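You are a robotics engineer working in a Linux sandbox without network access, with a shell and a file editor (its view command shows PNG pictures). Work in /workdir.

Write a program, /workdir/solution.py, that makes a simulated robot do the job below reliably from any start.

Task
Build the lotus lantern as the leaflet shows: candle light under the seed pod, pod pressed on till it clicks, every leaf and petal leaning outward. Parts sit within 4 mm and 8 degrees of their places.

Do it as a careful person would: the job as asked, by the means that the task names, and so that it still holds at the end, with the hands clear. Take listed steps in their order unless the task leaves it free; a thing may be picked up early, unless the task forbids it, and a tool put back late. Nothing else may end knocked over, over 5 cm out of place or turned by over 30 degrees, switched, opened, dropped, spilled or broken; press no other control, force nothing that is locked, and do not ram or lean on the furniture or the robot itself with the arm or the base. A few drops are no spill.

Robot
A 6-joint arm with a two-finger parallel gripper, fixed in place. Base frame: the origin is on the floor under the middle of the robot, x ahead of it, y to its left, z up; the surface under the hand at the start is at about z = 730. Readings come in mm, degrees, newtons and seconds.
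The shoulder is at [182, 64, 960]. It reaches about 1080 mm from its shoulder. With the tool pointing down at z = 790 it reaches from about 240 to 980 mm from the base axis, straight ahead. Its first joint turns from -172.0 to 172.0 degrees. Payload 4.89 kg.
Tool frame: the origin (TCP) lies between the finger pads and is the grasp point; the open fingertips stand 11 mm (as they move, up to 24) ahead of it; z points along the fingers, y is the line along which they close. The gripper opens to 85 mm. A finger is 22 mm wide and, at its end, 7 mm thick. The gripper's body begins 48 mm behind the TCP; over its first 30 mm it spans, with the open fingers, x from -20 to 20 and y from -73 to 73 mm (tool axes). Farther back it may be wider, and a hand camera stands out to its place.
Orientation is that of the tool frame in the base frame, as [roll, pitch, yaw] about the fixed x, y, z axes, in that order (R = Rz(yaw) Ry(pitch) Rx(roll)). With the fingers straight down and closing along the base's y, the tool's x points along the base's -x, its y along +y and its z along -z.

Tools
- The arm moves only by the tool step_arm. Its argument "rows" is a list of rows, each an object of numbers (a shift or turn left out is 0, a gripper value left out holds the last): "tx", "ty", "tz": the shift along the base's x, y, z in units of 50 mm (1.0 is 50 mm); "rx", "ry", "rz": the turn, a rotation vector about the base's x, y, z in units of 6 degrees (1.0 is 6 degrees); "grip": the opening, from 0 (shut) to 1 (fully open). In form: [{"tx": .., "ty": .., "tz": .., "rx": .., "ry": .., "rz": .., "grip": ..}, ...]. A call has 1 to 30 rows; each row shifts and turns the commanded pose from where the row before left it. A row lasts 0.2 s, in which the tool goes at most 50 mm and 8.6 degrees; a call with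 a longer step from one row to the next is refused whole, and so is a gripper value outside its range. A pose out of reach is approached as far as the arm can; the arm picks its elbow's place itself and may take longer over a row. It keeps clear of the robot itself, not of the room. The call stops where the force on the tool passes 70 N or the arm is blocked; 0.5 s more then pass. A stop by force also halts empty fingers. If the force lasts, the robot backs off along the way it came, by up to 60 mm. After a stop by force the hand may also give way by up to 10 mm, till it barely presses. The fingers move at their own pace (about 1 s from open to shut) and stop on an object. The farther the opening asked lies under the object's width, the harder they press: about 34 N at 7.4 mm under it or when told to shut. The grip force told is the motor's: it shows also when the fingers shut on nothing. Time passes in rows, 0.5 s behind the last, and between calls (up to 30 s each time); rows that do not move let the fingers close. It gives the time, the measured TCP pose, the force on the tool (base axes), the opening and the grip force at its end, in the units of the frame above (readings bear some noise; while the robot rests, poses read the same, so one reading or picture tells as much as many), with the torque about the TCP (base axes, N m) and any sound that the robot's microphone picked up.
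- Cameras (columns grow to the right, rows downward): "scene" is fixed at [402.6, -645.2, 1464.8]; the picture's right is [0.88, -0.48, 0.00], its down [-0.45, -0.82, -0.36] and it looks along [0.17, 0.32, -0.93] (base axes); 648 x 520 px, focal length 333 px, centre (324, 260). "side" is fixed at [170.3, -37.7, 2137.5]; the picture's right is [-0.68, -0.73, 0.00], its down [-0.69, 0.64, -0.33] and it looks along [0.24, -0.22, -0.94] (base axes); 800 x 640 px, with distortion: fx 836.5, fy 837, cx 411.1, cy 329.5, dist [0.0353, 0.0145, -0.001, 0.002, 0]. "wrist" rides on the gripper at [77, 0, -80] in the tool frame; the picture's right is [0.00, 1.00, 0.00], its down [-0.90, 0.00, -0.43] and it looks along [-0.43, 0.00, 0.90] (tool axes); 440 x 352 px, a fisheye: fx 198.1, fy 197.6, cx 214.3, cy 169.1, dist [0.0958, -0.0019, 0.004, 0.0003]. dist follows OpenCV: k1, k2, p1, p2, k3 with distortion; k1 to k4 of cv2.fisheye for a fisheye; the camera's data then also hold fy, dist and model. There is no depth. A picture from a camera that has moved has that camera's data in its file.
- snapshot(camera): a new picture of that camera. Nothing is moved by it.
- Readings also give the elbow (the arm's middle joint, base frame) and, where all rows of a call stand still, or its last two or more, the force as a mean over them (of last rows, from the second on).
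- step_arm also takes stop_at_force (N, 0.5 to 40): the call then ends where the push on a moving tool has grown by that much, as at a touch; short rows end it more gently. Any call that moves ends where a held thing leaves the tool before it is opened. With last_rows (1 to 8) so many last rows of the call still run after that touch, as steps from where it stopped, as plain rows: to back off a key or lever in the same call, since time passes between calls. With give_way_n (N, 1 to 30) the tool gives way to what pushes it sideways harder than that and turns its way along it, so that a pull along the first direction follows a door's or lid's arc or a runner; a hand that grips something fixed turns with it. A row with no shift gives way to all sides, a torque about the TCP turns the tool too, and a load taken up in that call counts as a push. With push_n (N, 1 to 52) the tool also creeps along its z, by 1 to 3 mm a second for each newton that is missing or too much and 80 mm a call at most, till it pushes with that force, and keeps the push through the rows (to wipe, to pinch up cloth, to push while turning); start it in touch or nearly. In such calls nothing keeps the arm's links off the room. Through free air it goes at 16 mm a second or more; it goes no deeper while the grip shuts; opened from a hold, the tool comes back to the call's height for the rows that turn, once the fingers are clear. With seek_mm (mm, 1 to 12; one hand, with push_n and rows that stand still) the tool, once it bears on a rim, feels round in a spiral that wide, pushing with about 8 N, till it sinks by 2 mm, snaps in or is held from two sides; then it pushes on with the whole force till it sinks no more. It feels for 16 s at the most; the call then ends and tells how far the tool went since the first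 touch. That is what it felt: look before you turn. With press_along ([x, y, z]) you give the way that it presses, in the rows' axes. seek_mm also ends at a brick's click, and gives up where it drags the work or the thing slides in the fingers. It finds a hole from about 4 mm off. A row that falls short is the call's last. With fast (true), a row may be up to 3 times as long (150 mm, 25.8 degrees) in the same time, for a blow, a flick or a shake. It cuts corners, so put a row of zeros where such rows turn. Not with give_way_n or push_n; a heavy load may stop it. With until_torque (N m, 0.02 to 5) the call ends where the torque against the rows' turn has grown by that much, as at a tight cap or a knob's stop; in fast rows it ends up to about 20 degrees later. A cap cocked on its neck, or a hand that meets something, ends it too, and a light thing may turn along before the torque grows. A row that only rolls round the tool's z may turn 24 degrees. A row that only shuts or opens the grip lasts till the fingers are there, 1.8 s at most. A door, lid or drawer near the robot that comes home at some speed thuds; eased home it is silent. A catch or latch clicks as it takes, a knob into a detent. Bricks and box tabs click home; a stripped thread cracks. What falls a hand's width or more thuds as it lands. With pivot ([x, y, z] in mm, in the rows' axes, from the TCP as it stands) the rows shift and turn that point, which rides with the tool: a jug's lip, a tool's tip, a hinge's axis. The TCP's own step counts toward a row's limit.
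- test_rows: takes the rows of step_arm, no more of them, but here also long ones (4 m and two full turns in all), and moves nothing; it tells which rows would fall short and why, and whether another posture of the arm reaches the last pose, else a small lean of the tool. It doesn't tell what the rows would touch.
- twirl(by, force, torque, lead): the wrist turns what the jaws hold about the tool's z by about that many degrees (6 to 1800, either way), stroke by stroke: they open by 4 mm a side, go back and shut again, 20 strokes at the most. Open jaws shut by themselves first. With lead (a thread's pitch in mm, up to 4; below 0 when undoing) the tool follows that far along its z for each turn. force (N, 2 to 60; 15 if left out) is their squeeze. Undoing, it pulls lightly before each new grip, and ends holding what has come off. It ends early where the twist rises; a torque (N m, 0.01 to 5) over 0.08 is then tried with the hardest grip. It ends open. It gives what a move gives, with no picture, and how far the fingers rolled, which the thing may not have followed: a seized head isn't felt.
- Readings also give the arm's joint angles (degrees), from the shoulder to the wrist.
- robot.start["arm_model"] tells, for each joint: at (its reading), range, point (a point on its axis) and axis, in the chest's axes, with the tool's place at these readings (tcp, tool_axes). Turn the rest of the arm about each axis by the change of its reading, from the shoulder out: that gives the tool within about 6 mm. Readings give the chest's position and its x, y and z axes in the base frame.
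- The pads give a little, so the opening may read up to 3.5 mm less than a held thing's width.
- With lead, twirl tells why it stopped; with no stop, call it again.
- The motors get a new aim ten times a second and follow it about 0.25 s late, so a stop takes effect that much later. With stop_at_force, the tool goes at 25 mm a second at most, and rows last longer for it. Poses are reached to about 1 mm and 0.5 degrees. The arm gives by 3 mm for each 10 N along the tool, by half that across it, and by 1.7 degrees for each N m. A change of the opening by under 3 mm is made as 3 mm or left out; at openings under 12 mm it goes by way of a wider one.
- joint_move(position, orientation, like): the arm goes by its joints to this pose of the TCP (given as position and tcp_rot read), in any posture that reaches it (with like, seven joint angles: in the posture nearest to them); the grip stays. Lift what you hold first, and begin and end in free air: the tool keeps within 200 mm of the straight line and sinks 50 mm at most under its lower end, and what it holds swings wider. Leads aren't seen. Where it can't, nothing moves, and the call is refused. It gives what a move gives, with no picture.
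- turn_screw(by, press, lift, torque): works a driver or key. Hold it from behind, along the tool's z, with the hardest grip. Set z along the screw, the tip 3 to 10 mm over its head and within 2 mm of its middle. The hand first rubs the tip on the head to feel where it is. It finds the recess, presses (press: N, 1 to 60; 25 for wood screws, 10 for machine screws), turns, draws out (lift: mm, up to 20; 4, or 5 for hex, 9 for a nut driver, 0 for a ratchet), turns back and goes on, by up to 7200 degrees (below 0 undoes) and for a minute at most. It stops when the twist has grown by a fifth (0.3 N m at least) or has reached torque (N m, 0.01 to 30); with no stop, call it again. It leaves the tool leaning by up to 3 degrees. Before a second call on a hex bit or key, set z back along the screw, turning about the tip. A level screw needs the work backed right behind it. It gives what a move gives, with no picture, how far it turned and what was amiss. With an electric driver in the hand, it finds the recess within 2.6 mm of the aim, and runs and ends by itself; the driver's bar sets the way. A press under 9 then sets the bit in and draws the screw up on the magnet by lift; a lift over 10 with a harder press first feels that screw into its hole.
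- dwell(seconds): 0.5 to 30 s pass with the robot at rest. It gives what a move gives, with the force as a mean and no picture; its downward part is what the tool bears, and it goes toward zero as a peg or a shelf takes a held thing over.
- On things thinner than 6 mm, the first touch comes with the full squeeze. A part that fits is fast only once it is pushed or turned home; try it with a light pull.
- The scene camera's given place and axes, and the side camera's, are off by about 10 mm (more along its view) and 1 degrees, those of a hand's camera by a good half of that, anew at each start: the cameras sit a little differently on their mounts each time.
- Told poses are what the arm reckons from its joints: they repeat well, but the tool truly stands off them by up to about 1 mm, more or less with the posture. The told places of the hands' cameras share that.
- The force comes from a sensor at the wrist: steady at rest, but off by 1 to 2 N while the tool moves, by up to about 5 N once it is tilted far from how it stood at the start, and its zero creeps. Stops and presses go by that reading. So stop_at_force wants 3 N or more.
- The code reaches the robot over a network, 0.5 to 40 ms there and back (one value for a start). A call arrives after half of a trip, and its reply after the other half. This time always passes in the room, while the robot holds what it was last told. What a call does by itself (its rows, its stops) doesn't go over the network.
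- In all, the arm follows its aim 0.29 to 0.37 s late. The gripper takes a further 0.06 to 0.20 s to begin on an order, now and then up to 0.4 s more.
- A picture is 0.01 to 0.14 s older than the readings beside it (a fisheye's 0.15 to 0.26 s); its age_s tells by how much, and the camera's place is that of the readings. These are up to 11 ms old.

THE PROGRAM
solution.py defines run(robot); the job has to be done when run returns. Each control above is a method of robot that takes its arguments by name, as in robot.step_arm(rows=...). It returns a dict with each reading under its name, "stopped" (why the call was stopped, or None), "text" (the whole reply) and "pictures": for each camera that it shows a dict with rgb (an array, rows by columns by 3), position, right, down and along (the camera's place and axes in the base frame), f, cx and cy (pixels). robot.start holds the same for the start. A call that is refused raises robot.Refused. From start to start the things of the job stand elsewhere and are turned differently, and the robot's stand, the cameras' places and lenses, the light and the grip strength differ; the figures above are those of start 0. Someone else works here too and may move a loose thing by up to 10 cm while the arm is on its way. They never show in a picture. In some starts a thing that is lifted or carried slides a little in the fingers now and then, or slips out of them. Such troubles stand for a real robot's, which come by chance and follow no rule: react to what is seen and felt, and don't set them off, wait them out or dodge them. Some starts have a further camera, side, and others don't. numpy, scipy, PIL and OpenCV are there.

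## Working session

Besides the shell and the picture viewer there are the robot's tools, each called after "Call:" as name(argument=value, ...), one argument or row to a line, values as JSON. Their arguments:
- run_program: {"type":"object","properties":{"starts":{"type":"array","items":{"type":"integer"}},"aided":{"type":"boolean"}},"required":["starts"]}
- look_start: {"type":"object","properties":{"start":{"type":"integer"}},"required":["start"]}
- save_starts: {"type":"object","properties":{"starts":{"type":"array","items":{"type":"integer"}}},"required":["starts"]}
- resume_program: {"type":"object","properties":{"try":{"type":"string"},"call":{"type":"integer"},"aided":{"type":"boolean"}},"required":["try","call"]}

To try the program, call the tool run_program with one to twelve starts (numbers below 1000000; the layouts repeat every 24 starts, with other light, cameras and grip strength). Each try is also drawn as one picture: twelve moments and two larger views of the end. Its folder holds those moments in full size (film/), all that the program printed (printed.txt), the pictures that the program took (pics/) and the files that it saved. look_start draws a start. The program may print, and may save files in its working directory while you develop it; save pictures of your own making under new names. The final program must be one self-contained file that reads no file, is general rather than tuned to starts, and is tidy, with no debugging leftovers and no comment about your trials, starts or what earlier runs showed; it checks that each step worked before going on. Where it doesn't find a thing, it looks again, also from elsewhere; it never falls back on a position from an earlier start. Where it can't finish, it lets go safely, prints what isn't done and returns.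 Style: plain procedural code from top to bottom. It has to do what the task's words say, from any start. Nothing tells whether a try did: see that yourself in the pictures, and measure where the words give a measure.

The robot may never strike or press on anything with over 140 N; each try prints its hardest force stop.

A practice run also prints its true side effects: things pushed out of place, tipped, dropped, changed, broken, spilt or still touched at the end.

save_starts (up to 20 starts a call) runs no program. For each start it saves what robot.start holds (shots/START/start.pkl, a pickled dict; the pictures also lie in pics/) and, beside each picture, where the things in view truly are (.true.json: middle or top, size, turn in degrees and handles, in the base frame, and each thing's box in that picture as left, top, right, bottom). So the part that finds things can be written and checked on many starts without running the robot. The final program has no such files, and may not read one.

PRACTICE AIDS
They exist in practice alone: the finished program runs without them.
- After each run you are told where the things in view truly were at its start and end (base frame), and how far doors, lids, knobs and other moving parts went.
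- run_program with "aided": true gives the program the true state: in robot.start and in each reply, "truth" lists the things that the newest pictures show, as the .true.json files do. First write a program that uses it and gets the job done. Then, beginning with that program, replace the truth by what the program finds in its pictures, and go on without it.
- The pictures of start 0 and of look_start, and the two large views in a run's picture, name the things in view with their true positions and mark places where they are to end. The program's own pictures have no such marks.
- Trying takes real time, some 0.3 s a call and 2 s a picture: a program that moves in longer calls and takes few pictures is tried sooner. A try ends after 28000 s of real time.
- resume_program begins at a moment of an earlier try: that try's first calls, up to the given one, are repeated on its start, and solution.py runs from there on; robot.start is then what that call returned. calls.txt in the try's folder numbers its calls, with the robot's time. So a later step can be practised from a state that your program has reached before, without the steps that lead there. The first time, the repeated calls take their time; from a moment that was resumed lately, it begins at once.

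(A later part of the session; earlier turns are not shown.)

```bash
cd /workdir; cat src/f_plan.py
```

```text
# ---------------------------------------------------------------- keeping clear

CAMERA_BALLS = np.array([(82.0, 0.0, -92.0), (50.0, 0.0, -105.0)])
ROOM = 4.0  # the least angle to keep from a joint's limit
TIGHT = 0.8  # the least room for the fingers
HOVER = 55.0  # how far over its goal the hand stops to look
MOST_LEAN = 78.0  # of the hand, from straight down


def hand_gap(tool, width, cloud):
    """How near the hand comes to the points; its upper parts are taken as a little larger than they are."""
    points = (cloud - tool[:3, 3]) @ tool[:3, :3]
    points = points[(points[:, 2] < finger_tip(width) + 15) & (np.abs(points[:, 1]) < 90)]
    least = min(np.linalg.norm(points - ball, axis=1).min(initial=49) - 34 for ball in CAMERA_BALLS)
    across, flat = np.abs(points[:, 0]), np.c_[np.abs(points[:, 1]), points[:, 2]]
    for (half, outline), extra in zip(hand_pieces(width), (0, 0, 0, 1.5, 0, 3)):
        near = (across < half + 15) & (np.abs(flat - outline.mean(0)) < np.ptp(outline, axis=0) / 2 + 18).all(1)
        if near.any():
            normals = unit(np.roll(outline, -1, 0) - outline)[:, ::-1] * (-1, 1)
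            beside = (flat[near] @ normals.T - (outline * normals).sum(1)).max(1)
            least = min(least, np.maximum(beside, across[near] - half).min() - extra)
    return least


def finger_ends(tools, widths):
    """Points on the ends of both fingers, for each tool pose with its opening."""
    spots = grid([-11, 0, 11], [0, 7], [0]) + np.stack([0 * widths, widths / 2, finger_tip(widths)], -1)[..., None, :]
    return apply_all(tools, np.concatenate([spots, spots * (1, -1, 1)], -2))


def body_height(tools):
    """How high the hand's body and camera are above the bench."""
    body = np.vstack([grid([-38, 38], [-42, 42], [-63]), grid([-14, 14], [-65, 65], [-28])])
    return np.minimum(apply_all(tools, body)[..., 2].min(-1), apply_all(tools, CAMERA_BALLS)[..., 2].min(-1) - 32) - TABLE


def arm_room(job, tools):
    """The arm's room at tool poses: to its joints' limits in degrees, or to the bench and tall things in mm."""
    _, room, bends = posture(tools)
    links = np.concatenate([bends, apply_all(tools, np.array([(0.0, 0.0, -170.0)]))], -2)
    spots = np.concatenate([links[..., 1:, :] + share * (links[..., :-1, :] - links[..., 1:, :]) for share in (0, .2, .5)], -2)
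    away = np.minimum(job["tall"].query(spots, distance_upper_bound=110)[0], spots[..., 2] - TABLE - 25)
    return np.minimum(room, away.min(-1) - 68)


def fixed_things(job):
    return job["fixtures"] + [thing("base", job["base"])]


def everything(job, but=None):
    return fixed_things(job) + [part for part in job["parts"] if part is not but]


def note_tall_things(job):
    """What the arm has to pass over or round. The other kit's place, beyond its stand, counts as taken."""
    clouds = [each["cloud"][::5] for each in everything(job)]
    for stand in job["fixtures"][2:3]:
        side = np.sign(apply(inverse(job["bench"]), stand["centre"])[1])
        clouds.append(apply(stand["pose"], block((-200, 80, 0), (200, 400, 240), 20.0) * (1, side, 1)))
    cloud = np.vstack(clouds)
    job["tall"] = cKDTree(cloud[cloud[:, 2] > TABLE + 25])


def cloud_near(things, point, reach):
    cloud = np.vstack([each["cloud"] for each in things] + [np.zeros((0, 3))])
    away = np.linalg.norm(cloud - point, axis=1)
    return cloud[(away < reach) & ((away < 110) | (cloud[:, 2] > TABLE + 20))]


def lantern(job, places):
    """Parts as they sit in the lantern, for (kind, number) of their places."""
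    return [thing(kind, job["base"] @ seat(kind, number) @ turn(y=SAG * (kind in RINGS)), seat=number)
            for kind, number in places]


def covered(cloud, things, way):
    """Whether a part's points would meet one of the things if they were moved that way."""
    flat = np.eye(3) - np.outer(way, way) / (way @ way)
    tree = cKDTree(cloud @ flat)
    for other in things:
        away, nearest = tree.query(other["cloud"] @ flat, distance_upper_bound=2.0)
        ahead = (other["cloud"][np.isfinite(away)] - cloud[nearest[np.isfinite(away)]]) @ unit(way)
        if np.sum((ahead > 1) & (ahead < 130)) > max(4, 0.5 * len(ahead)):
            return True
    return False


def ways_out(job, part, around):
    """The free ways to lift a part off: straight up and, on or under the lantern's petals, slanting outward."""
    others, offset = [each for each in around if each["kind"] in COUNTS], (part["centre"] - job["base"][:3, 3]) * (1, 1, 0)
    if not covered(part["cloud"], others, UP):
        yield UP
    if "seat" not in part and np.linalg.norm(offset) < 200 and any("seat" in each and each["kind"] in RINGS for each in others):
        for out, up in ((0.5, 1.0), (1.1, 0.9), (1.4, 0.5), (1.5, 0.2)):
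            for swerve in (0, -40, 40):
                way = out * apply(turn(z=swerve), unit(offset)) + up * UP
                if not covered(part["cloud"] + UP, around, way) and not covered(part["cloud"] + HOVER * way, others, UP):
                    yield way


# ---------------------------------------------------------------- choosing a grip

EASY = 6.0  # the most that a grip may cost to be taken without more ado


def grip_family(point, width, flaw, rolls, skews, offsets, depths):
    """Ways to close on a part at a point: tool poses in the part's frame, the width there, and how poor each is."""
    tilt, side, roll, skew, offset, depth = grid(np.arange(-172, 181, 8), [0, 180], rolls, skews, offsets, depths).T
    naught, axes = np.zeros(len(tilt)), np.eye(6)
    ahead = finger_tip(width) - depth - np.abs(np.sin(np.radians(roll))) * width / 2
    tools = (shift(*point) @ motions(np.outer(180 - tilt, axes[4])) @ motions(np.outer(roll, axes[3]))
             @ motions(np.c_[offset, naught, -ahead, naught, naught, side + skew]))
    hold = np.clip(10 - np.abs(offset), 2.5, depth)
    poor = flaw - 0.6 + 6 / hold + 3.5 / depth + 0.05 * np.abs(offset) + (roll ** 2 + skew ** 2) * width / 8000 + 0.4 * (side > 0)
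    return tools, naught + width, poor


def possible_grips(kind):
    """Grips that are good for fitting a part (petals: rim to rim, where they are widest), and all that will carry it."""
    point, width = SHAPES[kind]["grip"], SHAPES[kind]["width"]
    if kind in RINGS:
        families = [grip_family(point, width, 0, [0, -7, 7], [0], [0, -2, 2, -4, 4, -5.5, 5.5, -7, 7], [2.5, 3.3, 4.2, 5.5, 7]),
                    grip_family(point, width, 0.5, np.arange(-24, 25, 8), [0, -18, 18], [0, -5, 5, -9, 9], [1.2, 2.5, 5])]
        tools, widths, poor = grip_family(point, width + 1, 1, [0, -8, 8], [0], [0, -6, 6], [3, 6])
        families += [(about(point, turn(*angle * SHAPES[kind]["rest"][2, :3])) @ tools, widths, poor + abs(angle) / 25)
                     for angle in ((-48, -36, -24, -12, 12, 24, 36, 48) if kind == "green" else (-14, 14))]
        families += [grip_family(z * UP, 2 * TAB[1], 0.5, np.arange(-30, 31, 15), [0], [0], [2.5, 4, 6]) for z in (1, 7, 13)]
    else:
        families = [grip_family(point, width, 0, [0], [0], [0, -5, 5], [6, 10, 15])]
    return {"fit": families[0], "carry": [np.concatenate(each) for each in zip(*families)]}


def leaning(tools):
    return np.degrees(np.arccos(np.clip(-tools[..., 2, 2], -1, 1)))


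def over_bench(tools, widths):
    """Which of the tool poses point downward and keep the hand off the bench."""
    fit = leaning(tools) < MOST_LEAN
    fit[fit] = (finger_ends(tools[fit], widths[fit])[..., 2].min(-1) > TABLE) & (body_height(tools[fit]) > 4)
    return fit


def grip_costs(job, tools, widths, obstacles, beyond=np.inf):
    """How awkward tool poses are: infinite where the hand plainly has no room, and at least beyond where the arm hasn't."""
    costs, widths = np.full(tools.shape[:-2], np.inf), np.broadcast_to(widths, tools.shape[:-2])
    fit = over_bench(tools, widths)
    for spare, rise in ((1, 0), (2, 5), (2, 11), (10, 9)):
        ends = finger_ends(tools[fit], widths[fit] + spare) + rise * UP
        fit[fit] = np.isinf(obstacles.query(ends, distance_upper_bound=1.7)[0]).all(-1)
    for centres, radius in ((grid([0], [-52, 52], [-74]), 12), (np.array([(0, 0, -100), CAMERA_BALLS[0]]), 33)):
        fit[fit] = np.isinf(obstacles.query(apply_all(tools[fit], centres), distance_upper_bound=radius)[0]).all(-1)
    room = arm_room(job, tools[fit])
    costs[fit] = (leaning(tools[fit]) / 45) ** 3 + np.where(room > ROOM, 1.5 * ramp(room, 20, ROOM), beyond + (ROOM - room) / 8)
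    return costs


def way_off(tool, way):
    """The way nearest to a given one that keeps a part in the middle between the open fingers."""
    return np.linalg.norm(way) * unit(way - (way @ tool[:3, 1]) * tool[:3, 1])


def hand_room(tool, width, own, around, way=UP):
    """The room for the hand to come, close on a part and lift it (or the reverse), and the best opening for that."""
    room = 5.0
    for rise in (0, 15, 35, 60):
        room = min(room, hand_gap(shift(*rise * way) @ tool, width, around))
        if room < TIGHT:
            return room, None
    openings, off = width + np.array([3.5, 6.0, 10.0, 15.0]), way_off(tool, way)
    rooms = [min(hand_gap(tool, opening, around) + 1.2, 1.2 * hand_gap(tool, opening, own)) for opening in openings]
    opening, room = openings[np.argmax(rooms)], min(room, max(rooms))
    for stop in [12 * off, 35 * off] + [HOVER * off + rise * UP for rise in (0, 25, 50) if way is not UP]:
        lifted = shift(*stop) @ tool
        room = min(room, hand_gap(lifted, opening, around) + 1.2, 1.2 * hand_gap(lifted, opening, own), 40 * off[2])
    return room, opening


def crowding(room):
    return np.where(room < TIGHT, np.inf, 5 * ramp(room, 5, TIGHT) ** 3)


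def apart(tools, tool):
    """About how far the hand's parts lie from each other in two poses."""
    return np.linalg.norm((tools - tool)[..., :3, :] * (40, 40, 40, 1), axis=(-1, -2))


def tried_before(job, poses):
    """Extra costs for poses like those aimed at before without getting a part into the lantern."""
    return sum(3.5 * ramp(apart(poses, tried), 60, 10) for tried in job["tried"])


def choose_grip(job, part, purpose, goals, around, way):
    """The best grip to lift a part off that way that also lets it be set down at one of the goal poses, or None."""
    kind, poses = part["kind"], part["pose"][None]
    if not len(goals):
        return None
    if kind not in RINGS:
        spins = np.arange(0, 180, 15) if abs(poses[0, 2, 2]) > 0.95 else [heading(poses[0, 2])]
        poses = level_poses(poses[0], [0], [0], spins)
    downward = (GRIPS[kind][purpose][0][:, :3, 2] @ -goals[:, 2, :3].T).max(1) > np.cos(np.radians(MOST_LEAN))
    grips, widths, poor = (each[downward] for each in GRIPS[kind][purpose])
    takes = poses[:, None] @ grips
    take_costs = grip_costs(job, takes, widths, tree_near(around, part["centre"], 160)) + poor
    usable = np.argsort(take_costs.min(0))[:min(1000, np.isfinite(take_costs).any(0).sum())]
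    if not len(usable):
        return None
    grips, widths, tools = grips[usable], widths[usable], (takes[:, usable], goals[:, None] @ grips[usable])
    costs = (take_costs[:, usable] + tried_before(job, tools[0]),
             grip_costs(job, tools[1], widths, tree_near(around, goals[0, :3, 3], 230)) + tried_before(job, tools[1]))
    # The room at both ends is worked out only for the grips that still look best; it also tells about their neighbours.
    extras, openings, clouds = [np.zeros_like(cost) for cost in costs], ({}, {}), {}
    while len(openings[0]) + len(openings[1]) < 700:
        sums = costs[0] + extras[0], costs[1] + extras[1]
        totals = sums[0].min(0) + sums[1].min(0)
        grip = totals.argmin()
        if np.isinf(totals[grip]):
            break
        ends = [(each[:, grip].argmin(), grip) for each in sums]
        if ends[0] in openings[0] and ends[1] in openings[1]:
            return {"tool": tools[0][ends[0]], "width": widths[grip], "opening": openings[0][ends[0]],
                    "held": inverse(grips[grip]), "purpose": purpose, "cost": sums[0][ends[0]], "way": way}
        end = int(ends[0] in openings[0])
        row, tool = ends[end][0], tools[end][ends[end]]
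        if (end, row) not in clouds:
            own = apply((poses, goals)[end][row], SHAPES[kind]["cloud"])
            clouds[end, row] = own, cloud_near(around, tool[:3, 3], 210)
        room, openings[end][ends[end]] = hand_room(tool, widths[grip], *clouds[end, row], UP if end else way)
        similar = crowding(max(room, -1.2) + 0.3 * (apart(tools[end][row], tool) + np.abs(widths - widths[grip])))
        similar[[other for at, other in openings[end] if at == row and other != grip]] = 0
        extras[end][row] = np.maximum(extras[end][row], similar)
    return None


def choose_goal(job, goals, extras=0.0):
    """The goal pose at which the part in the hand is best set down, with the opening to let it go, or None."""
    kind, held = job["load"]
    tools, around, best = goals @ inverse(held), everything(job), (np.inf, None)
    room = arm_room(job, tools)
    costs = extras + np.where((room > ROOM - 2) & (body_height(tools) > 0), 1.5 * ramp(room, 20, ROOM), np.inf)
    costs += np.linalg.norm(goals[:, :3, 3] - job["tool"][:3, 3], axis=1) / 150 + tried_before(job, tools)
    costs += np.abs(posture(tools)[0][:, 5] - posture(job["tool"])[0][5]) / 400
    for number in np.argsort(costs):
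        if costs[number] < best[0]:
            clouds = apply(goals[number], SHAPES[kind]["cloud"]), cloud_near(around, tools[number, :3, 3], 210)
            room, opening = hand_room(tools[number], job["width"], *clouds)
            if costs[number] + crowding(room + 1.2) < best[0]:
                best = costs[number] + crowding(room + 1.2), (number, opening or job["width"] + 3.5)
    return best[1]


def bare_places(job, part, count):
    """Free spots on the bench near a part, well within reach and away from the lantern, the other kit and the wall."""
    cells = job["bare"].data[::3]
    cells = cells[job["bare"].query_ball_point(cells, 70, return_length=True) > 150]
    cells = cells[job["table"].find_simplex((cells[:, None] + circle(65, 0, 12))[..., :2]).min(1) >= 0]
    others = cKDTree(np.vstack([each["cloud"][::3, :2] for each in everything(job, part)]))
    room, reach = others.query(cells[:, :2])[0], np.linalg.norm(cells[:, :2] - AXIS[:2], axis=1)
    costs = np.linalg.norm(cells - part["centre"], axis=1)
    costs += 12 * np.maximum(85 - room, 0) + np.interp(reach, [200, 320, 440, 740, 900, 1200], [3000, 600, 0, 0, 900, 9000])
    costs[(room < 60) | (np.linalg.norm(cells - job["base"][:3, 3], axis=1) < 230)] = np.inf
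    for fixture, berth in zip(job["fixtures"][2:4], (130, 200)):
        costs[np.isfinite(fixture["tree"].query(cells, distance_upper_bound=berth)[0])] = np.inf
    places, most = [], costs.min(initial=np.inf) + 700
    while len(places) < count and (costs < most).any():
        places.append(np.r_[cells[costs.argmin(), :2], TABLE])
        costs[np.linalg.norm(cells - places[-1], axis=1) < 80] = np.inf
    return places


def resting_poses(kind, places, attitude):
    """Poses in which a part touches the bench at the places, turned every way."""
    shape = SHAPES[kind]
    lowest = apply(attitude, shape["cloud"])[:, 2].min()
    attitude = shift(*-apply(attitude, shape["centre"])[:2], -lowest) @ attitude
    return np.reshape([level_poses(shift(*place), [0], [0], np.arange(0, 360, 30)) for place in places], (-1, 4, 4)) @ attitude


def handy_poses(job, part):
    """Ways to lay a part down on the bare bench, the best first: each has poses, and how unhandy they are for the next grip.

    A petal that lies overturned can't be laid right side up at once; it is stood up so that it tips over the right way.
    """
    kind, shape = part["kind"], SHAPES[part["kind"]]
    if kind not in RINGS:
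        attitudes = [(shape["rest"], [0]), (turn(y=88), [-45])]
    elif part["pose"][2, :3] @ shape["rest"][2, :3] > 0.2:
        attitudes = [(shape["rest"], [12, 38])]
    else:
        attitudes = [(turn(y=tip) @ shape["rest"], []) for tip in (0, -35, 35, -52, 52, -66, 66)]
        attitudes.append((shape["overturned"], [60, 75]))
    places, ways = bare_places(job, part, 4), []
    for attitude, tilts in attitudes:
        poses = resting_poses(kind, places, attitude)
        extras = 5 * ramp(apart(poses, part["pose"]), 100, 30)
        for side, tilt in enumerate(tilts):
            grip = shift(*shape["grip"]) @ turn(y=180 - tilt) @ turn(z=180 * side) @ shift(z=-18)
            extras += 3 * (arm_room(job, poses @ grip) < ROOM + 1)
        ways.append((poses, extras))
    return ways


def choose_carry(job, part, around):
    """The best way to take a part and lay it down handier, or None."""
    best, handy = None, handy_poses(job, part)
    for way in ways_out(job, part, around):
        plan = next(filter(None, (choose_grip(job, part, "carry", goals, around, way) for goals, _ in handy)), None)
        if plan and (not best or plan["cost"] < best["cost"] - 1):
            best = plan
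        if best and best["cost"] < EASY:
            break
    return best


# ---------------------------------------------------------------- pushing a petal free

FARTHEST = 1070.0  # nothing is pushed farther from the arm's axes than this


def room_maps(cloud, corner, heights):
    """For each height, a map in mm from a corner: how far each spot is from what stands there, and below zero inside it."""
    maps = []
    for height in heights:
        free = np.ones((600, 600), np.uint8)
        free[tuple(np.round(cloud - corner)[np.abs(cloud[:, 2] - height - 9) < 7, :2].astype(int).T)] = 0
        free = cv2.morphologyEx(free, cv2.MORPH_OPEN, np.ones((9, 9)))
        maps.append(cv2.distanceTransform(free, cv2.DIST_L2, 5) - cv2.distanceTransform(1 - free, cv2.DIST_L2, 5))
    return np.array(maps)


def ways_to_push(part):
    """Points on a lying petal's edge, level ways to push there, and their risks.

    A slanted push may slip, and then drives the petal square to its edge; far out, that must not be away from the arm.
    """
    shape, pose, away = SHAPES[part["kind"]], part["pose"], part["centre"] - AXIS
    points, _, outward = np.hstack([shape["rim"][:, 2::4], shape["tab"][:, [1, 4, 7, 10, 13]] * (-1, 1, 1)])
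    points, outward = np.vstack([points, shape["rim"][0, -1] * (1, 0, 1)]), np.vstack([outward, shape["rib"][1, -1]])
    pushes = []
    for point, out in zip(np.maximum(apply(pose, points), (-np.inf, -np.inf, TABLE + 3)), outward):
        square = unit(-pose[:3, :3] @ out * (1, 1, 0))
        risk = 6 * ramp(np.linalg.norm(away), 1000, 1080) * max(square @ unit(away), 0)
        pushes += [(point, apply(turn(z=slant), square), risk + abs(slant) / 30)
                   for slant in (0, -20, 20) + (-40, 40) * bool(out[2] < -0.99)]
    return [np.array(each) for each in zip(*pushes)]


def push_courses(job, part, cloud):
    """How a lying petal goes when pushed, sliding along what it meets: the point touched, its motions by 5 mm, the risk."""
    shape, (points, ways, risks) = SHAPES[part["kind"]], ways_to_push(part)
    middle, outline = apply(part["pose"], 0.7 * shape["centre"]), apply(part["pose"], np.vstack([shape["rim"][0], shape["tab"][0]]))
    heights, levels = np.unique(3 * np.round(outline[:, 2] / 3), return_inverse=True)
    maps = room_maps(cloud, middle - 300, heights)

    def room(frames):
        x, y, _ = np.moveaxis(np.round(apply_all(frames, outline - middle) - middle + 300).astype(int), -1, 0)
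        return maps[levels, x, y]

    spins = np.cross(points - middle, ways) * UP / 28 ** 2
    steps = 5 * np.c_[ways, np.degrees(spins)] / np.linalg.norm(ways + np.cross(spins, points - middle), axis=1, keepdims=True)
    aside, twist = grid(np.arange(-4, 5), np.arange(-8, 9, 2)).T
    steps = [motions(step + np.c_[np.outer(aside, np.cross(UP, way)), np.outer(twist, UP)]) for step, way in zip(steps, ways)]
    frames, going, courses = [np.array([shift(*middle)] * len(ways))], True, []
    for count in range(1, 19):
        trials = frames[-1][:, None] @ np.array(steps)
        squeeze = np.maximum(np.minimum(room(shift(*middle)), 0) - room(trials), 0).max(-1)
        best = np.arange(len(ways)), (3 * squeeze + np.hypot(aside, twist / 2)).argmin(1)
        frames.append(trials[best])
        risks += 0.04 + 0.04 * np.hypot(aside, twist / 2)[best[1]]
        going &= (squeeze[best] < 2.2) & (frames[-1][:, 0, 0] > 0.4)
        going &= job["table"].find_simplex(apply_all(frames[-1], outline - middle)[..., :2]).min(1) >= 0
        going &= np.linalg.norm(frames[-1][:, :3, 3] - AXIS, axis=1) < max(np.linalg.norm(middle - AXIS) + 4, FARTHEST)
        if count in (2, 4, 7, 12, 18):
            courses += [(points[k], np.array(frames)[:, k] @ shift(*-middle), risks[k]) for k in np.flatnonzero(going)]
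    return courses


def grip_troubles(job, kind, poses, obstacles):
    """How hard a part would be to take in poses that differ by level motions: low where many good grips are open."""
    grips, widths, poor = GRIPS[kind]["carry"]
    some = np.random.default_rng(3).permutation(np.flatnonzero(over_bench(poses[0] @ grips, widths) & (poor < 5)))[:300]
    costs = np.array([grip_costs(job, pose @ grips[some], widths[some] + 4, obstacles, 3.0) + poor[some] for pose in poses])
    places = apply_all(poses, SHAPES[kind]["centre"][None])[:, 0]
    tall = cKDTree(np.vstack([each["cloud"][::3, :2] for each in job["fixtures"][:4]]))
    return (2 * ramp(obstacles.query(places)[0], 65, 20) + 8 * ramp(tall.query(places[:, :2])[0], 120, 0)
            + 6 * ramp(np.linalg.norm(places - AXIS, axis=1), 850, 1150) - np.log(np.exp(-costs).sum(1) + 1e-5))


def fingertip_poses():
    """Poses of the shut hand, leaning and turned every way, that put the lowest part of its fingertips at the origin."""
    lean, toward, spin = grid([3, 16, 28, 38, 46, 54, 62], np.arange(0, 360, 20), np.arange(0, 360, 45)).T
    axes = np.eye(6)
    tools = motions(np.outer(toward, axes[5])) @ motions(np.outer(180 + lean, axes[4])) @ motions(np.outer(spin, axes[5]))
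    ends = finger_ends(tools, np.zeros(len(tools)))
    lowest = ends[..., 2].min(1, keepdims=True)
    weights = np.exp((lowest - ends[..., 2]) / 3)
    tools[:, :3, 3] = -np.c_[np.einsum("nk,nki->ni", weights, ends[..., :2]) / weights.sum(1, keepdims=True), lowest]
    return tools


def push_start(job, part, point, path, obstacles, cloud):
    """The best pose of the shut hand for pushing a part at a point along a path of shifts, and its cost."""
    depths = np.unique(np.minimum([3.0, 6.0, 12.0], point[2] - TABLE - 0.8))
    back, best = -unit(path[1]), (np.inf, None)
    tools = np.vstack([shift(*point - depth * UP) @ FINGERTIP_POSES for depth in depths])
    costs = sum(grip_costs(job, shift(*stop + 12 * back) @ tools, 0.0, obstacles) for stop in path[[0, -1]])
    costs += np.repeat(5 / depths, len(FINGERTIP_POSES)) + 0.5 * np.abs(tools[:, 2, 0] * tools[:, 2, 1]) + tried_before(job, tools)
    for number in np.argsort(costs)[:min(40, np.isfinite(costs).sum())]:
        starts = (shift(*away * back) @ tools[number] for away in range(5, 40, 3))
        tool = next((start for start in starts if hand_gap(start, 0.0, part["cloud"]) > 2.5), None)
        if tool is not None and arm_room(job, tool) > ROOM - 2 and all(hand_gap(shift(*stop) @ tool, 0.0, cloud) > 1.2 for stop in path):
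            if all(hand_room(shift(*stop) @ tool, 0.0, cloud[:0], cloud)[1] for stop in path[[0, -1]]):
                return costs[number], tool
    return best


def lifting_cost(job, part, around):
    """How poor the best grip is that lifts a part straight up."""
    free = next(ways_out(job, part, around), None) is UP
    plan = free and choose_grip(job, part, "carry", part["pose"][None], around, UP)
    return np.clip(plan["cost"] - 4, 0, 6) if plan else 7


def choose_push(job, part, around):
    """The best way to push a lying petal to where it is easier to take, or None. The plan tells by how much it is."""
    kind = part["kind"]
    if kind not in RINGS or part["pose"][2, 2] > 0.95:
        return None
    obstacles, cloud = tree_near(around, part["centre"], 210), cloud_near(around, part["centre"], 260)
    courses = push_courses(job, part, cloud)
    ends = np.array([course[-1] @ part["pose"] for _, course, _ in courses] + [part["pose"]])
    troubles = grip_troubles(job, kind, ends, obstacles) + ([risk for _, _, risk in courses] + [0])
    troubles[:-1] += (tried_before(job, ends) + 1.5 * ramp(apart(ends, part["pose"]), 50, 10))[:-1]
    present, best, looked = troubles[-1] + lifting_cost(job, part, around), None, 0
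    for number in np.argsort(troubles[:-1]):
        if looked >= 25 or present - troubles[number] < (best["gain"] + 0.3 if best else -6):
            break
        point, course, _ = courses[number]
        path = apply_all(course, point[None])[:, 0] - point
        cost, tool = push_start(job, part, point, path, obstacles, cloud)
        if tool is not None:
            looked += 1
            gain = present - troubles[number] - cost / 2 - lifting_cost(job, thing(kind, ends[number]), around)
            if not best or gain > best["gain"]:
                best = {"purpose": "push", "tool": tool, "opening": 0.0, "path": path + 3 * unit(path[1]),
                        "end": ends[number], "gain": gain}
    return best


FINGERTIP_POSES = fingertip_poses()
GRIPS = {kind: possible_grips(kind) for kind in COUNTS}
```

```bash
cd /workdir; cat src/c_shapes.py; cat dev/hooks.py dev/drop.py dev/make.sh
```

```text
# ---------------------------------------------------------------- shapes

TABLE = 729.7
SOCKET_DEPTH = 14.0
RING_TOP = 50.0  # the height of the ring in the base's middle; the candle goes into it and the pod over it
DEPTHS = {"candle": 10.0, "pod": 12.0, "green": SOCKET_DEPTH, "pink": SOCKET_DEPTH, "white": SOCKET_DEPTH}
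SAG = 3.0  # how far a petal tips outward in its socket
# The base's rings of sockets: count, radius, heading of the first, height of their mouths.
RINGS = {"green": (4, 78.0, 22.5, 30.0), "pink": (8, 56.0, 0.0, 42.0), "white": (6, 34.0, 30.0, 54.0)}
COUNTS = {"candle": 1, "pod": 1, "green": 4, "pink": 8, "white": 6}  # in the leaflet's order
RACKS = "pink rack", "white rack", "green rack"
TAB = (2.35, 6.85, 26.0)  # half its thickness, half its width, its length
WIRE = 0.8  # the radius of the wire round a blade
LEAFLET_HALF_WIDTH, LEAFLET_LENGTH, LEAFLET_LEAN = 211.0, 305.0, 30.0
STAND_TO_WALL = 1065.0  # the wall closes the bench at the end away from the other kit
TIERS = ((91.0, 15.0), (68.0, 28.0), (46.0, 40.0))


def finger_tip(width):
    """How far the fingertips stand ahead of the TCP."""
    return np.sqrt(56.8 ** 2 - (width / 2 - 5.4) ** 2) - 32.0


def hand_pieces(width):
    """One half of the hand as convex pieces: half their breadth along the tool's x, and their y-z outline."""
    y, z = width / 2, finger_tip(width)
    return [(11.0, np.array([(y, z), (y + 7, z), (y + 7, z - 38), (y, z - 38)])),
            (9.0, np.array([(y + 7, z - 6), (y + 13, z - 6), (y + 13, z - 38), (y + 7, z - 38)])),
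            (10.5, np.array([(y + 7, z - 31), (y + 14, z - 31), (y + 29.5, z - 46), (y + 2, z - 46)])),
            (19.5, np.array([(y + 3, z - 40), (y + 13, z - 42), (24, -82), (5, -76)])),
            (13.5, np.array([(y + 2, z - 45), (y + 27, z - 45), (y + 32, z - 50), (69 + y / 8, -84), (10, -88)])),
            (38.0, np.array([(0, -63), (22, -63), (42, -90), (42, -160), (0, -160)]))]


def corners(piece):
    half, outline = piece
    return np.vstack([np.c_[np.full(len(outline), x), outline] for x in (-half, half)])


def block(low, high, pitch):
    """Points on the faces of a box."""
    points = grid(*[np.linspace(a, b, int(np.ceil((b - a) / pitch)) + 1) for a, b in zip(low, high)])
    return points[(np.isclose(points, low) | np.isclose(points, high)).any(1)]


def drum(radius, low, high, pitch):
    """Points on the side and the top of an upright cylinder."""
    rings = [(radius, z) for z in np.linspace(low, high, int((high - low) / pitch) + 2)]
    rings += [(r, high) for r in np.arange(radius - pitch, 0, -pitch)]
    return np.vstack([circle(r, z, int(2 * np.pi * r / pitch) + 2) for r, z in rings])


def petal_shape(colour, root, lean, length, half_widths, rim_bow, rib_bow, rest_tilt):
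    """A petal in its own frame: the origin at the tab's end, z up the tab, and leaning toward x."""
    blade = shift(root[0], 0, root[1]) @ turn(y=lean)
    half_width = CubicSpline([0, .04, .12, .25, .42, .6, .78, .92, 1], half_widths + [0.3])

    def on_blade(along, across):
        along, across = np.broadcast_arrays(along, across)
        rim = 4 * along * (1 - along) * np.polyval(rim_bow, 2 * along - 1)
        rib = 4 * along * (1 - along) * np.polyval(rib_bow[:3], 2 * along - 1) + rib_bow[3]
        return apply(blade, np.stack([rib + (rim - rib) * across ** 2, across * half_width(along), along * length], -1))

    def curve(along, across):
        points = on_blade(along, across)
        tangents = unit(on_blade(along + 0.001, across) - points)
        outward = points - on_blade(along, across - np.copysign(0.1, across))
        return np.array([points, tangents, unit(np.cross(np.cross(tangents, outward), tangents))])

    fine = np.linspace(0, 1, 201)
    widest = fine[half_width(fine).argmax()]
    steps = np.linspace(0.17, 0.985, 24) ** 1.5
    rim = curve(np.r_[steps, steps], np.repeat([1.0, -1.0], 24))
    sheet = np.vstack([on_blade(along, np.linspace(-1, 1, int(half_width(along) / 1.6) + 2))
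                       for along in np.linspace(0, 1, int(length / 2.8))])
    skin = on_blade(*grid(np.linspace(0.2, 0.8, 4), [-0.5, 0.5]).T)
    tab = block((-TAB[0], -TAB[1], 0), TAB, 30)
    outward = np.repeat([(0, -1, 0), (0, 1, 0), (0, 0, -1)], [6, 6, 4], axis=0)
    face = np.vstack([grid(TAB[:1], [-TAB[1], TAB[1]], np.linspace(2, 20, 6)), grid(TAB[:1], [-4.5, -1.5, 1.5, 4.5], [0])])
    centre, middle = on_blade([widest, 0.47], 1.0) * (1, 0, 1)
    return {"centre": centre, "grip": centre, "width": 2 * half_width(widest) + 0.2, "rest": turn(y=rest_tilt),
            "overturned": turn(y=-90 - lean), "flips": [about(middle, turn(*180 * blade[:3, axis])) for axis in (2, 0, 1)],
            "rim": rim, "rib": curve(np.linspace(0.12, 0.9, 12), 0.0),
            "tab": np.array([face, np.cross((1, 0, 0), outward), outward]),
            "cloud": np.vstack([sheet, block(tab[0], TAB, 3.6)]), "hulls": [np.vstack([rim[0], sheet[::7]]), tab],
            "pattern": [(colour, 1.0, np.vstack([skin, (rim[0] - 3 * rim[2])[1::3]])),
                        (colour, -0.6, (rim[0] + 2.5 * rim[2])[2::3]),
                        ("edge", 0.5, np.vstack([rim[0][::4], on_blade(np.linspace(0.15, 0.85, 6), 0.0)])),
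                        ("edge", -0.3, skin),
                        ("pale", 0.3, grid([0], [-4, 4], [3, 11, 19])),
                        ("pale", -0.1, np.array([(0, 11, 6), (0, -11, 6), (0, 0, -5)]))]}


def round_shape(colour, body, top, grip_height):
    """A round part that stands on its frame's origin: a body and a top, each by its radius and the height of its end."""
    (radius, height), widest = body, max(body[0], top[0])
    return {"centre": height / 2 * UP, "grip": grip_height * UP, "width": 2 * widest, "rest": np.eye(4),
            "hulls": [np.vstack([circle(r, z, 36) for z in ends]) for r, *ends in ((*body, 0), (*top, height))],
            "cloud": np.vstack([drum(radius, 0, height, 3.0), drum(top[0], height, top[1], 2.7)]),
            "pattern": [(colour, 1.2, np.vstack([circle(0.72 * radius, share * height, 8) for share in (.1, .55, 1)])),
                        (colour, -0.8, np.vstack([circle(radius + 5, -2, 10), circle(widest + 5, grip_height + 6, 10)]))]}


def rack_shape(half_width, first, pitch, count, rows):
    sockets = grid(first + pitch * np.arange(count), rows, [0])
    cloud = [block((-142, -half_width, z), (142, half_width, z), pitch) for z, pitch in ((12, 2.8), (6, 6.0))]
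    cloud += [socket + block((-5.7, -10.3, 12), (5.7, 10.3, 26), 3.6) for socket in sockets]
    border = np.vstack([grid(np.linspace(-.9, .9, 8), [-1, 1], [1]), grid([-1, 1], [-.6, 0, .6], [1])])
    return {"centre": np.zeros(3), "cloud": np.vstack(cloud),
            "hulls": [socket + block((-5.7, -10.3, 12), (5.7, 10.3, 26), 30) for socket in sockets],
            "pattern": [("dark", 1.0, np.vstack([socket + grid([-3.5, 3.5], [-8, 8], [22]) for socket in sockets])),
                        ("dark", -0.5, np.vstack([socket + grid([-14, 14], [-17, 17], [16]) for socket in sockets])),
                        ("board", 1.0, border * (138, half_width - 4, 12)),
                        ("board", -1.0, border * (147, half_width + 5, 8))]}


def stand_shape():
    """The other kit's stand: two rails with three loose wire hoops on them."""
    def hoops(extra, pitch):
        return np.vstack([circle(r + extra, 32, int(6.3 * r / pitch)) + (x, 0, 0) for x, r in ((-79, 69), (-79, 40), (79, 56))])

    return {"centre": np.zeros(3),
            "cloud": np.vstack([block((-152, -31, 0), (152, 31, 34), 4.0), hoops(4, 2.5) + 2 * UP, hoops(4, 2.5) - 3 * UP]),
            "pattern": [("pale", 1.0, hoops(0, 16)), ("pale", -1.0, np.vstack([hoops(-8, 32), hoops(8, 32)]))]}


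def leaflet_shape():
    """A leaflet stands like a tent; its frame lies in the middle of its front edge, with x to the back."""
    half, face = LEAFLET_HALF_WIDTH, turn(y=LEAFLET_LEAN)
    front = apply(face, block((0, -half, 0), (0, half, LEAFLET_LENGTH), 6.0))
    sides = np.eye(4), shift(2 * front[:, 0].max()) @ turn(z=180)
    margins = [np.vstack([grid([0], np.linspace(-.9, .9, 14) * half, [inset]),
                          grid([0], [inset - half, half - inset], np.linspace(20, 140, 5))]) for inset in (4, 20, -4, -20)]
    return {"centre": np.zeros(3), "cloud": np.vstack([apply(side, front) for side in sides]),
            "hulls": [apply(side @ face, corner + block((0, 0, 0), (0, half / 3, 75), 40)) for side in sides
                      for corner in grid([0], np.arange(-3, 3) * half / 3, [0, 75, 150])],
            "pattern": [("white", 1.0, apply(face, np.vstack(margins[:2]))),
                        ("white", -1.0, apply(face, np.vstack(margins[2:])))]}


def seat(kind, number):
    """The place of a part in the lantern, in the frame of the lantern's base."""
    if kind not in RINGS:
        return shift(z=RING_TOP - DEPTHS[kind])
    count, radius, first, top = RINGS[kind]
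    return turn(z=first + 360 * number / count) @ shift(radius, 0, top - SOCKET_DEPTH)


def socket_edges():
    """Points on the edges of the base's golden rims, the way along them and the way out of the gold."""
    points, outward = [], []
    for kind, ring in RINGS.items():
        for number in range(ring[0]):
            mouth = seat(kind, number) @ shift(z=SOCKET_DEPTH)
            for x, y, sign in ((5.7, 10.25, 1), (2.85, 7.3, -1), (-5.7, -10.25, -1), (-2.85, -7.3, 1)):
                points.append(apply(mouth, [(x, -.6 * y, 0), (x, 0, 0), (x, .6 * y, 0), (-.3 * x, y, 0), (.3 * x, y, 0)]))
                outward.append(sign * mouth[:3, [0, 0, 0, 1, 1]].T)
    for radius, sign in ((15.5, 1), (11.4, -1)):
        points.append(circle(radius, RING_TOP, 24))
        outward.append(circle(sign, 0, 24))
    return np.vstack(points), np.cross(UP, np.vstack(outward)), np.vstack(outward)


def base_cloud():
    tiers = [drum(radius, top - 14, top, 3.6) for radius, top in TIERS] + [drum(15.5, 40, RING_TOP, 3.6)]
    socket = block((-5.7, -10.3, 0), (5.7, 10.3, SOCKET_DEPTH), 3.6)
    return np.vstack(tiers + [apply(seat(kind, k), socket) for kind in RINGS for k in range(RINGS[kind][0])])


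SOCKET_EDGES = socket_edges()
SHAPES = {
    "green": petal_shape("green", (-0.75, 26.2), 63.65, 64.84, [5.08, 9.63, 15.8, 22.67, 27.52, 26.96, 20.09, 9.93],
                         [-0.69, -0.4, -1.94], [-0.64, -0.7, 2.48, 1.38], 43.0),
    "pink": petal_shape("pink", (-1.35, 25.9), 39.08, 85.47, [4.94, 11.09, 18.15, 24.3, 27.26, 25.1, 17.97, 8.77],
                        [-0.88, 0.46, 3.77], [-0.87, -0.93, 7.34, 2.19], 58.0),
    "white": petal_shape("white", (-1.6, 25.5), 18.93, 76.06, [4.91, 9.32, 14.29, 18.62, 20.61, 19.04, 13.79, 6.8],
                         [-0.94, 0.23, 4.93], [0.35, -0.6, 8.07, 1.19], 72.0),
    "candle": round_shape("red", (11.1, 25.3), (2.8, 39.0), 22.0),
    "pod": round_shape("yellow", (18.5, 49.0), (22.3, 56.0), 53.0),
    "base": {"centre": np.zeros(3), "cloud": base_cloud()},
    "leaflet": leaflet_shape(),
    "stand": stand_shape(),
    "wall": {"centre": np.zeros(3), "cloud": block((-520, 0, 0), (400, 0, 560), 8.0)},
    "pink rack": rack_shape(70, -115, 72.0, 4, [-40, 40]),
    "white rack": rack_shape(28, -122, 49.3, 6, [0]),
    "green rack": rack_shape(30, -116, 70.0, 4, [0]),
}


# ======== DEV HOOKS
import os, pickle, time, sys, traceback
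np.set_printoptions(precision=1, suppress=True, linewidth=200); cv2.setNumThreads(1)
OUT = open('out.txt', 'w'); D = {'call': 0, 'time': 0, 'depth': 0, 'job': None}; REC = open('rec.pkl', 'wb')
def say(*a): print('%4d %4.0f' % (D['call'], D['time']), ' ' * D['depth'], *a, file=OUT, flush=True)
def rec(tag, **k):
    job = D['job']
    pickle.dump(dict(k, tag=tag, call=D['call'], parts=[(p['kind'], p['pose'], p.get('seat')) for p in job['parts']], fixtures=[(p['kind'], p['pose']) for p in job['fixtures']],
                     **{n: job.get(n) for n in ('base', 'eye', 'bench', 'load', 'tool', 'aim', 'width', 'wood', 'balance', 'tried', 'pushes', 'floor', 'focus', 'fresh')}), REC); REC.flush()
class Spy:
    def __init__(s, r): s.r = r; s.start = r.start; s.Refused = r.Refused
    def __getattr__(s, n):
        def f(**k):
            if D['time'] > D.get('limit', 3300): raise TimeoutError
            D['call'] += 1; r = getattr(s.r, n)(**k); D['time'] = r.get('time_s', D['time'])
            h = [l for l in r['text'].split('\n') if 'heard' in l or 'out of reach' in l]
            if r.get('stopped') or h: say('!!', (r.get('stopped') or '')[:110], [x[:100] for x in h], r.get('contact_force'), r.get('gripper_width'))
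            if n == 'snapshot' and r.get('truth'): D['truth'] = r['truth']
            return r
        return f
def desc(p):
    job = D['job']; c = apply(inverse(job['bench']), p['centre'])
    return '%s(%d,%d,z%d r%d t%d)' % (p['kind'], *c, np.hypot(*(p['centre'] - AXIS)[:2]), np.degrees(np.arccos(np.clip(p['pose'][2, 2], -1, 1))))
def pdesc(pl):
    if 'held' not in pl: return 'push %s n%d lean%d' % ((pl['path'][-1] @ D['job']['bench'][:3, :2]).round(), len(pl['path']), np.degrees(np.arccos(-pl['tool'][2, 2])))
    g = inverse(pl['held']); return '%s c%.1f w%.0f o%.0f lean%d t%d%s' % (pl['purpose'], pl['cost'], pl['width'], pl['opening'], np.degrees(np.arccos(-pl['tool'][2, 2])), np.degrees(np.arctan2(g[0, 2], -g[2, 2])), 'T' * int(g[0, 0] > 0))
def hook(name, before=None, after=None, indent=0):
    f = globals()[name]
    def g(*a, **k):
        loc = {}
        def tr(frame, ev, arg):
            if frame.f_code is not f.__code__: return None
            loc['frame'] = frame; sys.settrace(None)
        m = before(*a, **k) if before else None
        D['depth'] += indent; sys.settrace(tr)
        r = f(*a, **k)
        D['depth'] -= indent
        if after: after(r, dict(loc.pop('frame').f_locals), m)
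        return r
    globals()[name] = g
def setjob(job, reply): D['job'] = job
hook('take_reading', setjob)
def a_look(r, l, m): r['call'] = D['call']; rec('look')
hook('look', None, a_look)
hook('calibrate', None, lambda r, l, m: say('calibrate %.2f' % r, D['job']['base'][:3, 3]))
hook('find_table', None, lambda r, l, m: rec('table', bare=D['job']['bare'].data))
def a_upd(r, l, m):
    P = D['job']['parts']; far = lambda A, B: [p for p in A if not any(q['kind'] == p['kind'] and gap(q['pose'], p['pose'], [(0, 0, 0), SHAPES[p['kind']]['centre']]) < 7 and ('seat' in p) == ('seat' in q) for q in B)]
    new, gone = far(P, m), far(m, P)
    if new or gone: say('parts', len(P), 'new', ['%s %.2f' % (desc(p), p.get('merit', 9)) for p in new if len(new) < 9 or p.get('merit', 9) < 1.1], 'gone', [desc(p) for p in gone], 'doubted', len(l['doubted']))
    rec('update', views=[v['call'] for v in l['views']], middle=l['middle'], half=l['half'])
hook('update_parts', lambda job, *a, **k: list(job['parts']), a_upd)
def b_task(job, part, plan): say('TASK', desc(part), pdesc(plan), 'm%.2f' % part.get('merit', 0), 'cpu%d' % time.process_time()); rec('task', part=(part['kind'], part['pose']), plan=plan)
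hook('do_task', b_task, None, 1)
hook('approach', None, lambda r, l, m: say('approach', r is not None, 'q%.2f s%.1f' % (l['seen']['quality'], l['seen']['shown']) if 'seen' in l else '', l['seen']['centre'] - l['part']['centre'] if 'seen' in l else ''))
hook('take', lambda *a: D.update(w=None), lambda r, l, m: say('take', r, 'w', D.get('w')))
hook('held_back', None, lambda r, l, m: D.update(hb='%s@%.1f' % (r, l['step'])))
hook('push', None, lambda r, l, m: say('pushed at %.1f load %.1f' % (l['height'], l['load'])))
hook('set_grip', None, lambda r, l, m: D.update(w=D['job']['width']) if l['opening'] == 0 else None)
def a_see(r, l, m):
    d = inverse(m) @ D['job']['load'][1]; rec('load', prior=m)
    say(' load q%.2f/k%.2f' % (l['quality'], l['kept']), d[:3, 3], turn_between(np.eye(4), d))
hook('see_load', lambda job, v, m=0: job['load'][1], a_see)
hook('track_base', None, lambda r, l, m: say(' base q%.2f n%d' % (l['quality'], l['shown'].sum()), l['moved'][[0, 1, 5]]))
def b_press(job, kind, home): D['press'] = (home, [])
def a_press(r, l, m): say('press', r, ' '.join('%.1f:%.0f' % (z, f[2] - l['zero'][2]) for z, f in D.pop('press')[1][1:]), 'aside', l['aside'], D.pop('hb', ''))
hook('press_home', b_press, a_press)
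hook('send', None, lambda r, l, m: D['press'][1].append((D['job']['tool'][2, 3] - D['press'][0][2, 3], D['job']['force'])) if 'press' in D else None)
hook('route', None, lambda r, l, m: say('ROUTE cost %.0f air %.0f arm %.0f' % (l['best'][0], air_room(D['job'], l['tools']).min(), arm_room(D['job'], l['tools']).min())) if l['best'][0] > 500 else None)
hook('fit_load', None, lambda r, l, m: say('FIT', r, l['kind'], l['choice'] and (l['numbers'][l['choice'][0]], round(float(l['choice'][1]), 1))))
hook('put_down', None, lambda r, l, m: say('PUT', l['choice'] and (float(l['extras'][l['choice'][0]]), round(float(l['choice'][1]), 1)), desc(thing(l['kind'], l['goal']))))
def a_second(r, l, m):
    p = l['part']
    if 'seat' in p:
        off = inverse(D['job']['base'] @ seat(p['kind'], p['seat'])) @ r['pose']; ok = r['shown'] < .35 or (r['quality'] > .3 and sits_right(D['job'], r, p['seat']))
        D.setdefault('sits', []).append('%s%d q%.2f s%.1f d%.1f a%.0f%s' % (p['kind'][:2], p['seat'], r['quality'], r['shown'], np.linalg.norm(apply(off, 12 * UP) - 12 * UP), np.degrees(np.arccos(min(1, off[2, 2]))), '' if ok else ' BAD'))
hook('second_look', None, a_second)
hook('check_lantern', None, lambda r, l, m: (say('CHECK', r, ' | '.join(D.pop('sits', []))), rec('check', views=[v['call'] for v in l['views']])))
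hook('survey', lambda job, s: (say('SURVEY', [desc(p) for p in loose_parts(job)]), rec('survey')))
def a_rack(r, l, m):
    g = gap(r['pose'], l['rack']['pose'], [(140, 0, 0), (-140, 0, 0)])
    if g > 3 or l['quality'] < .45: say('rack', l['kind'], 'moved %.1f q%.2f' % (g, l['quality']))
hook('track_rack', None, a_rack)
hook('find_base_again', None, lambda r, l, m: say('BASE AGAIN', r))
_run = run
def run(robot):
    try: _run(Spy(robot))
    except Exception: say(traceback.format_exc()); print('CRASH')
    import resource; say('END cpu%d mem%d' % (time.process_time(), resource.getrusage(0).ru_maxrss / 1024))


# ======== DEV: let some petals fall over the lantern, to practise getting them back
D['limit'] = 3400; D['dropped'] = set()
def b_insert(job, goal):
    key = job['load'][0], len(free_seats(job, job['load'][0]))
    if key in DROPS and key not in D['dropped']: D['dropped'].add(key); D['drop'] = True
hook('insert', b_insert)
_travel = travel
def travel(job, goal, opening=None):
    if not D.pop('drop', False): return _travel(job, goal, opening)
    poses = route(job, goal); chance = np.random.default_rng(D['call'])
    fine = [q for a, b in zip([job['aim']] + poses, poses) for q in line(a, b, 12)]
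    r = np.array([np.linalg.norm((apply(p @ job['load'][1], SHAPES[job['load'][0]]['centre']) - job['base'][:3, 3])[:2]) for p in fine])
    k = chance.choice(np.flatnonzero(r < 125)) if (r < 125).any() else len(r) - 1
    send(job, fine[:k + 1], rest=1); send(job, [], opening=job['width'] + 12, rest=4); set_grip(job, 0)
    say('DROPPED', job['load'][0], 'r%d' % r[k], 'z%d' % (fine[k][2, 3] - TABLE), job['width']); return False
DROPS = {('white', 3), ('white', 1)}
#!/bin/bash
cd /workdir; cat src/*.py > solution.py; [ "$1" = final ] || cat dev/hooks.py "$@" >> solution.py; python3 -m py_compile solution.py && wc -l solution.py
```

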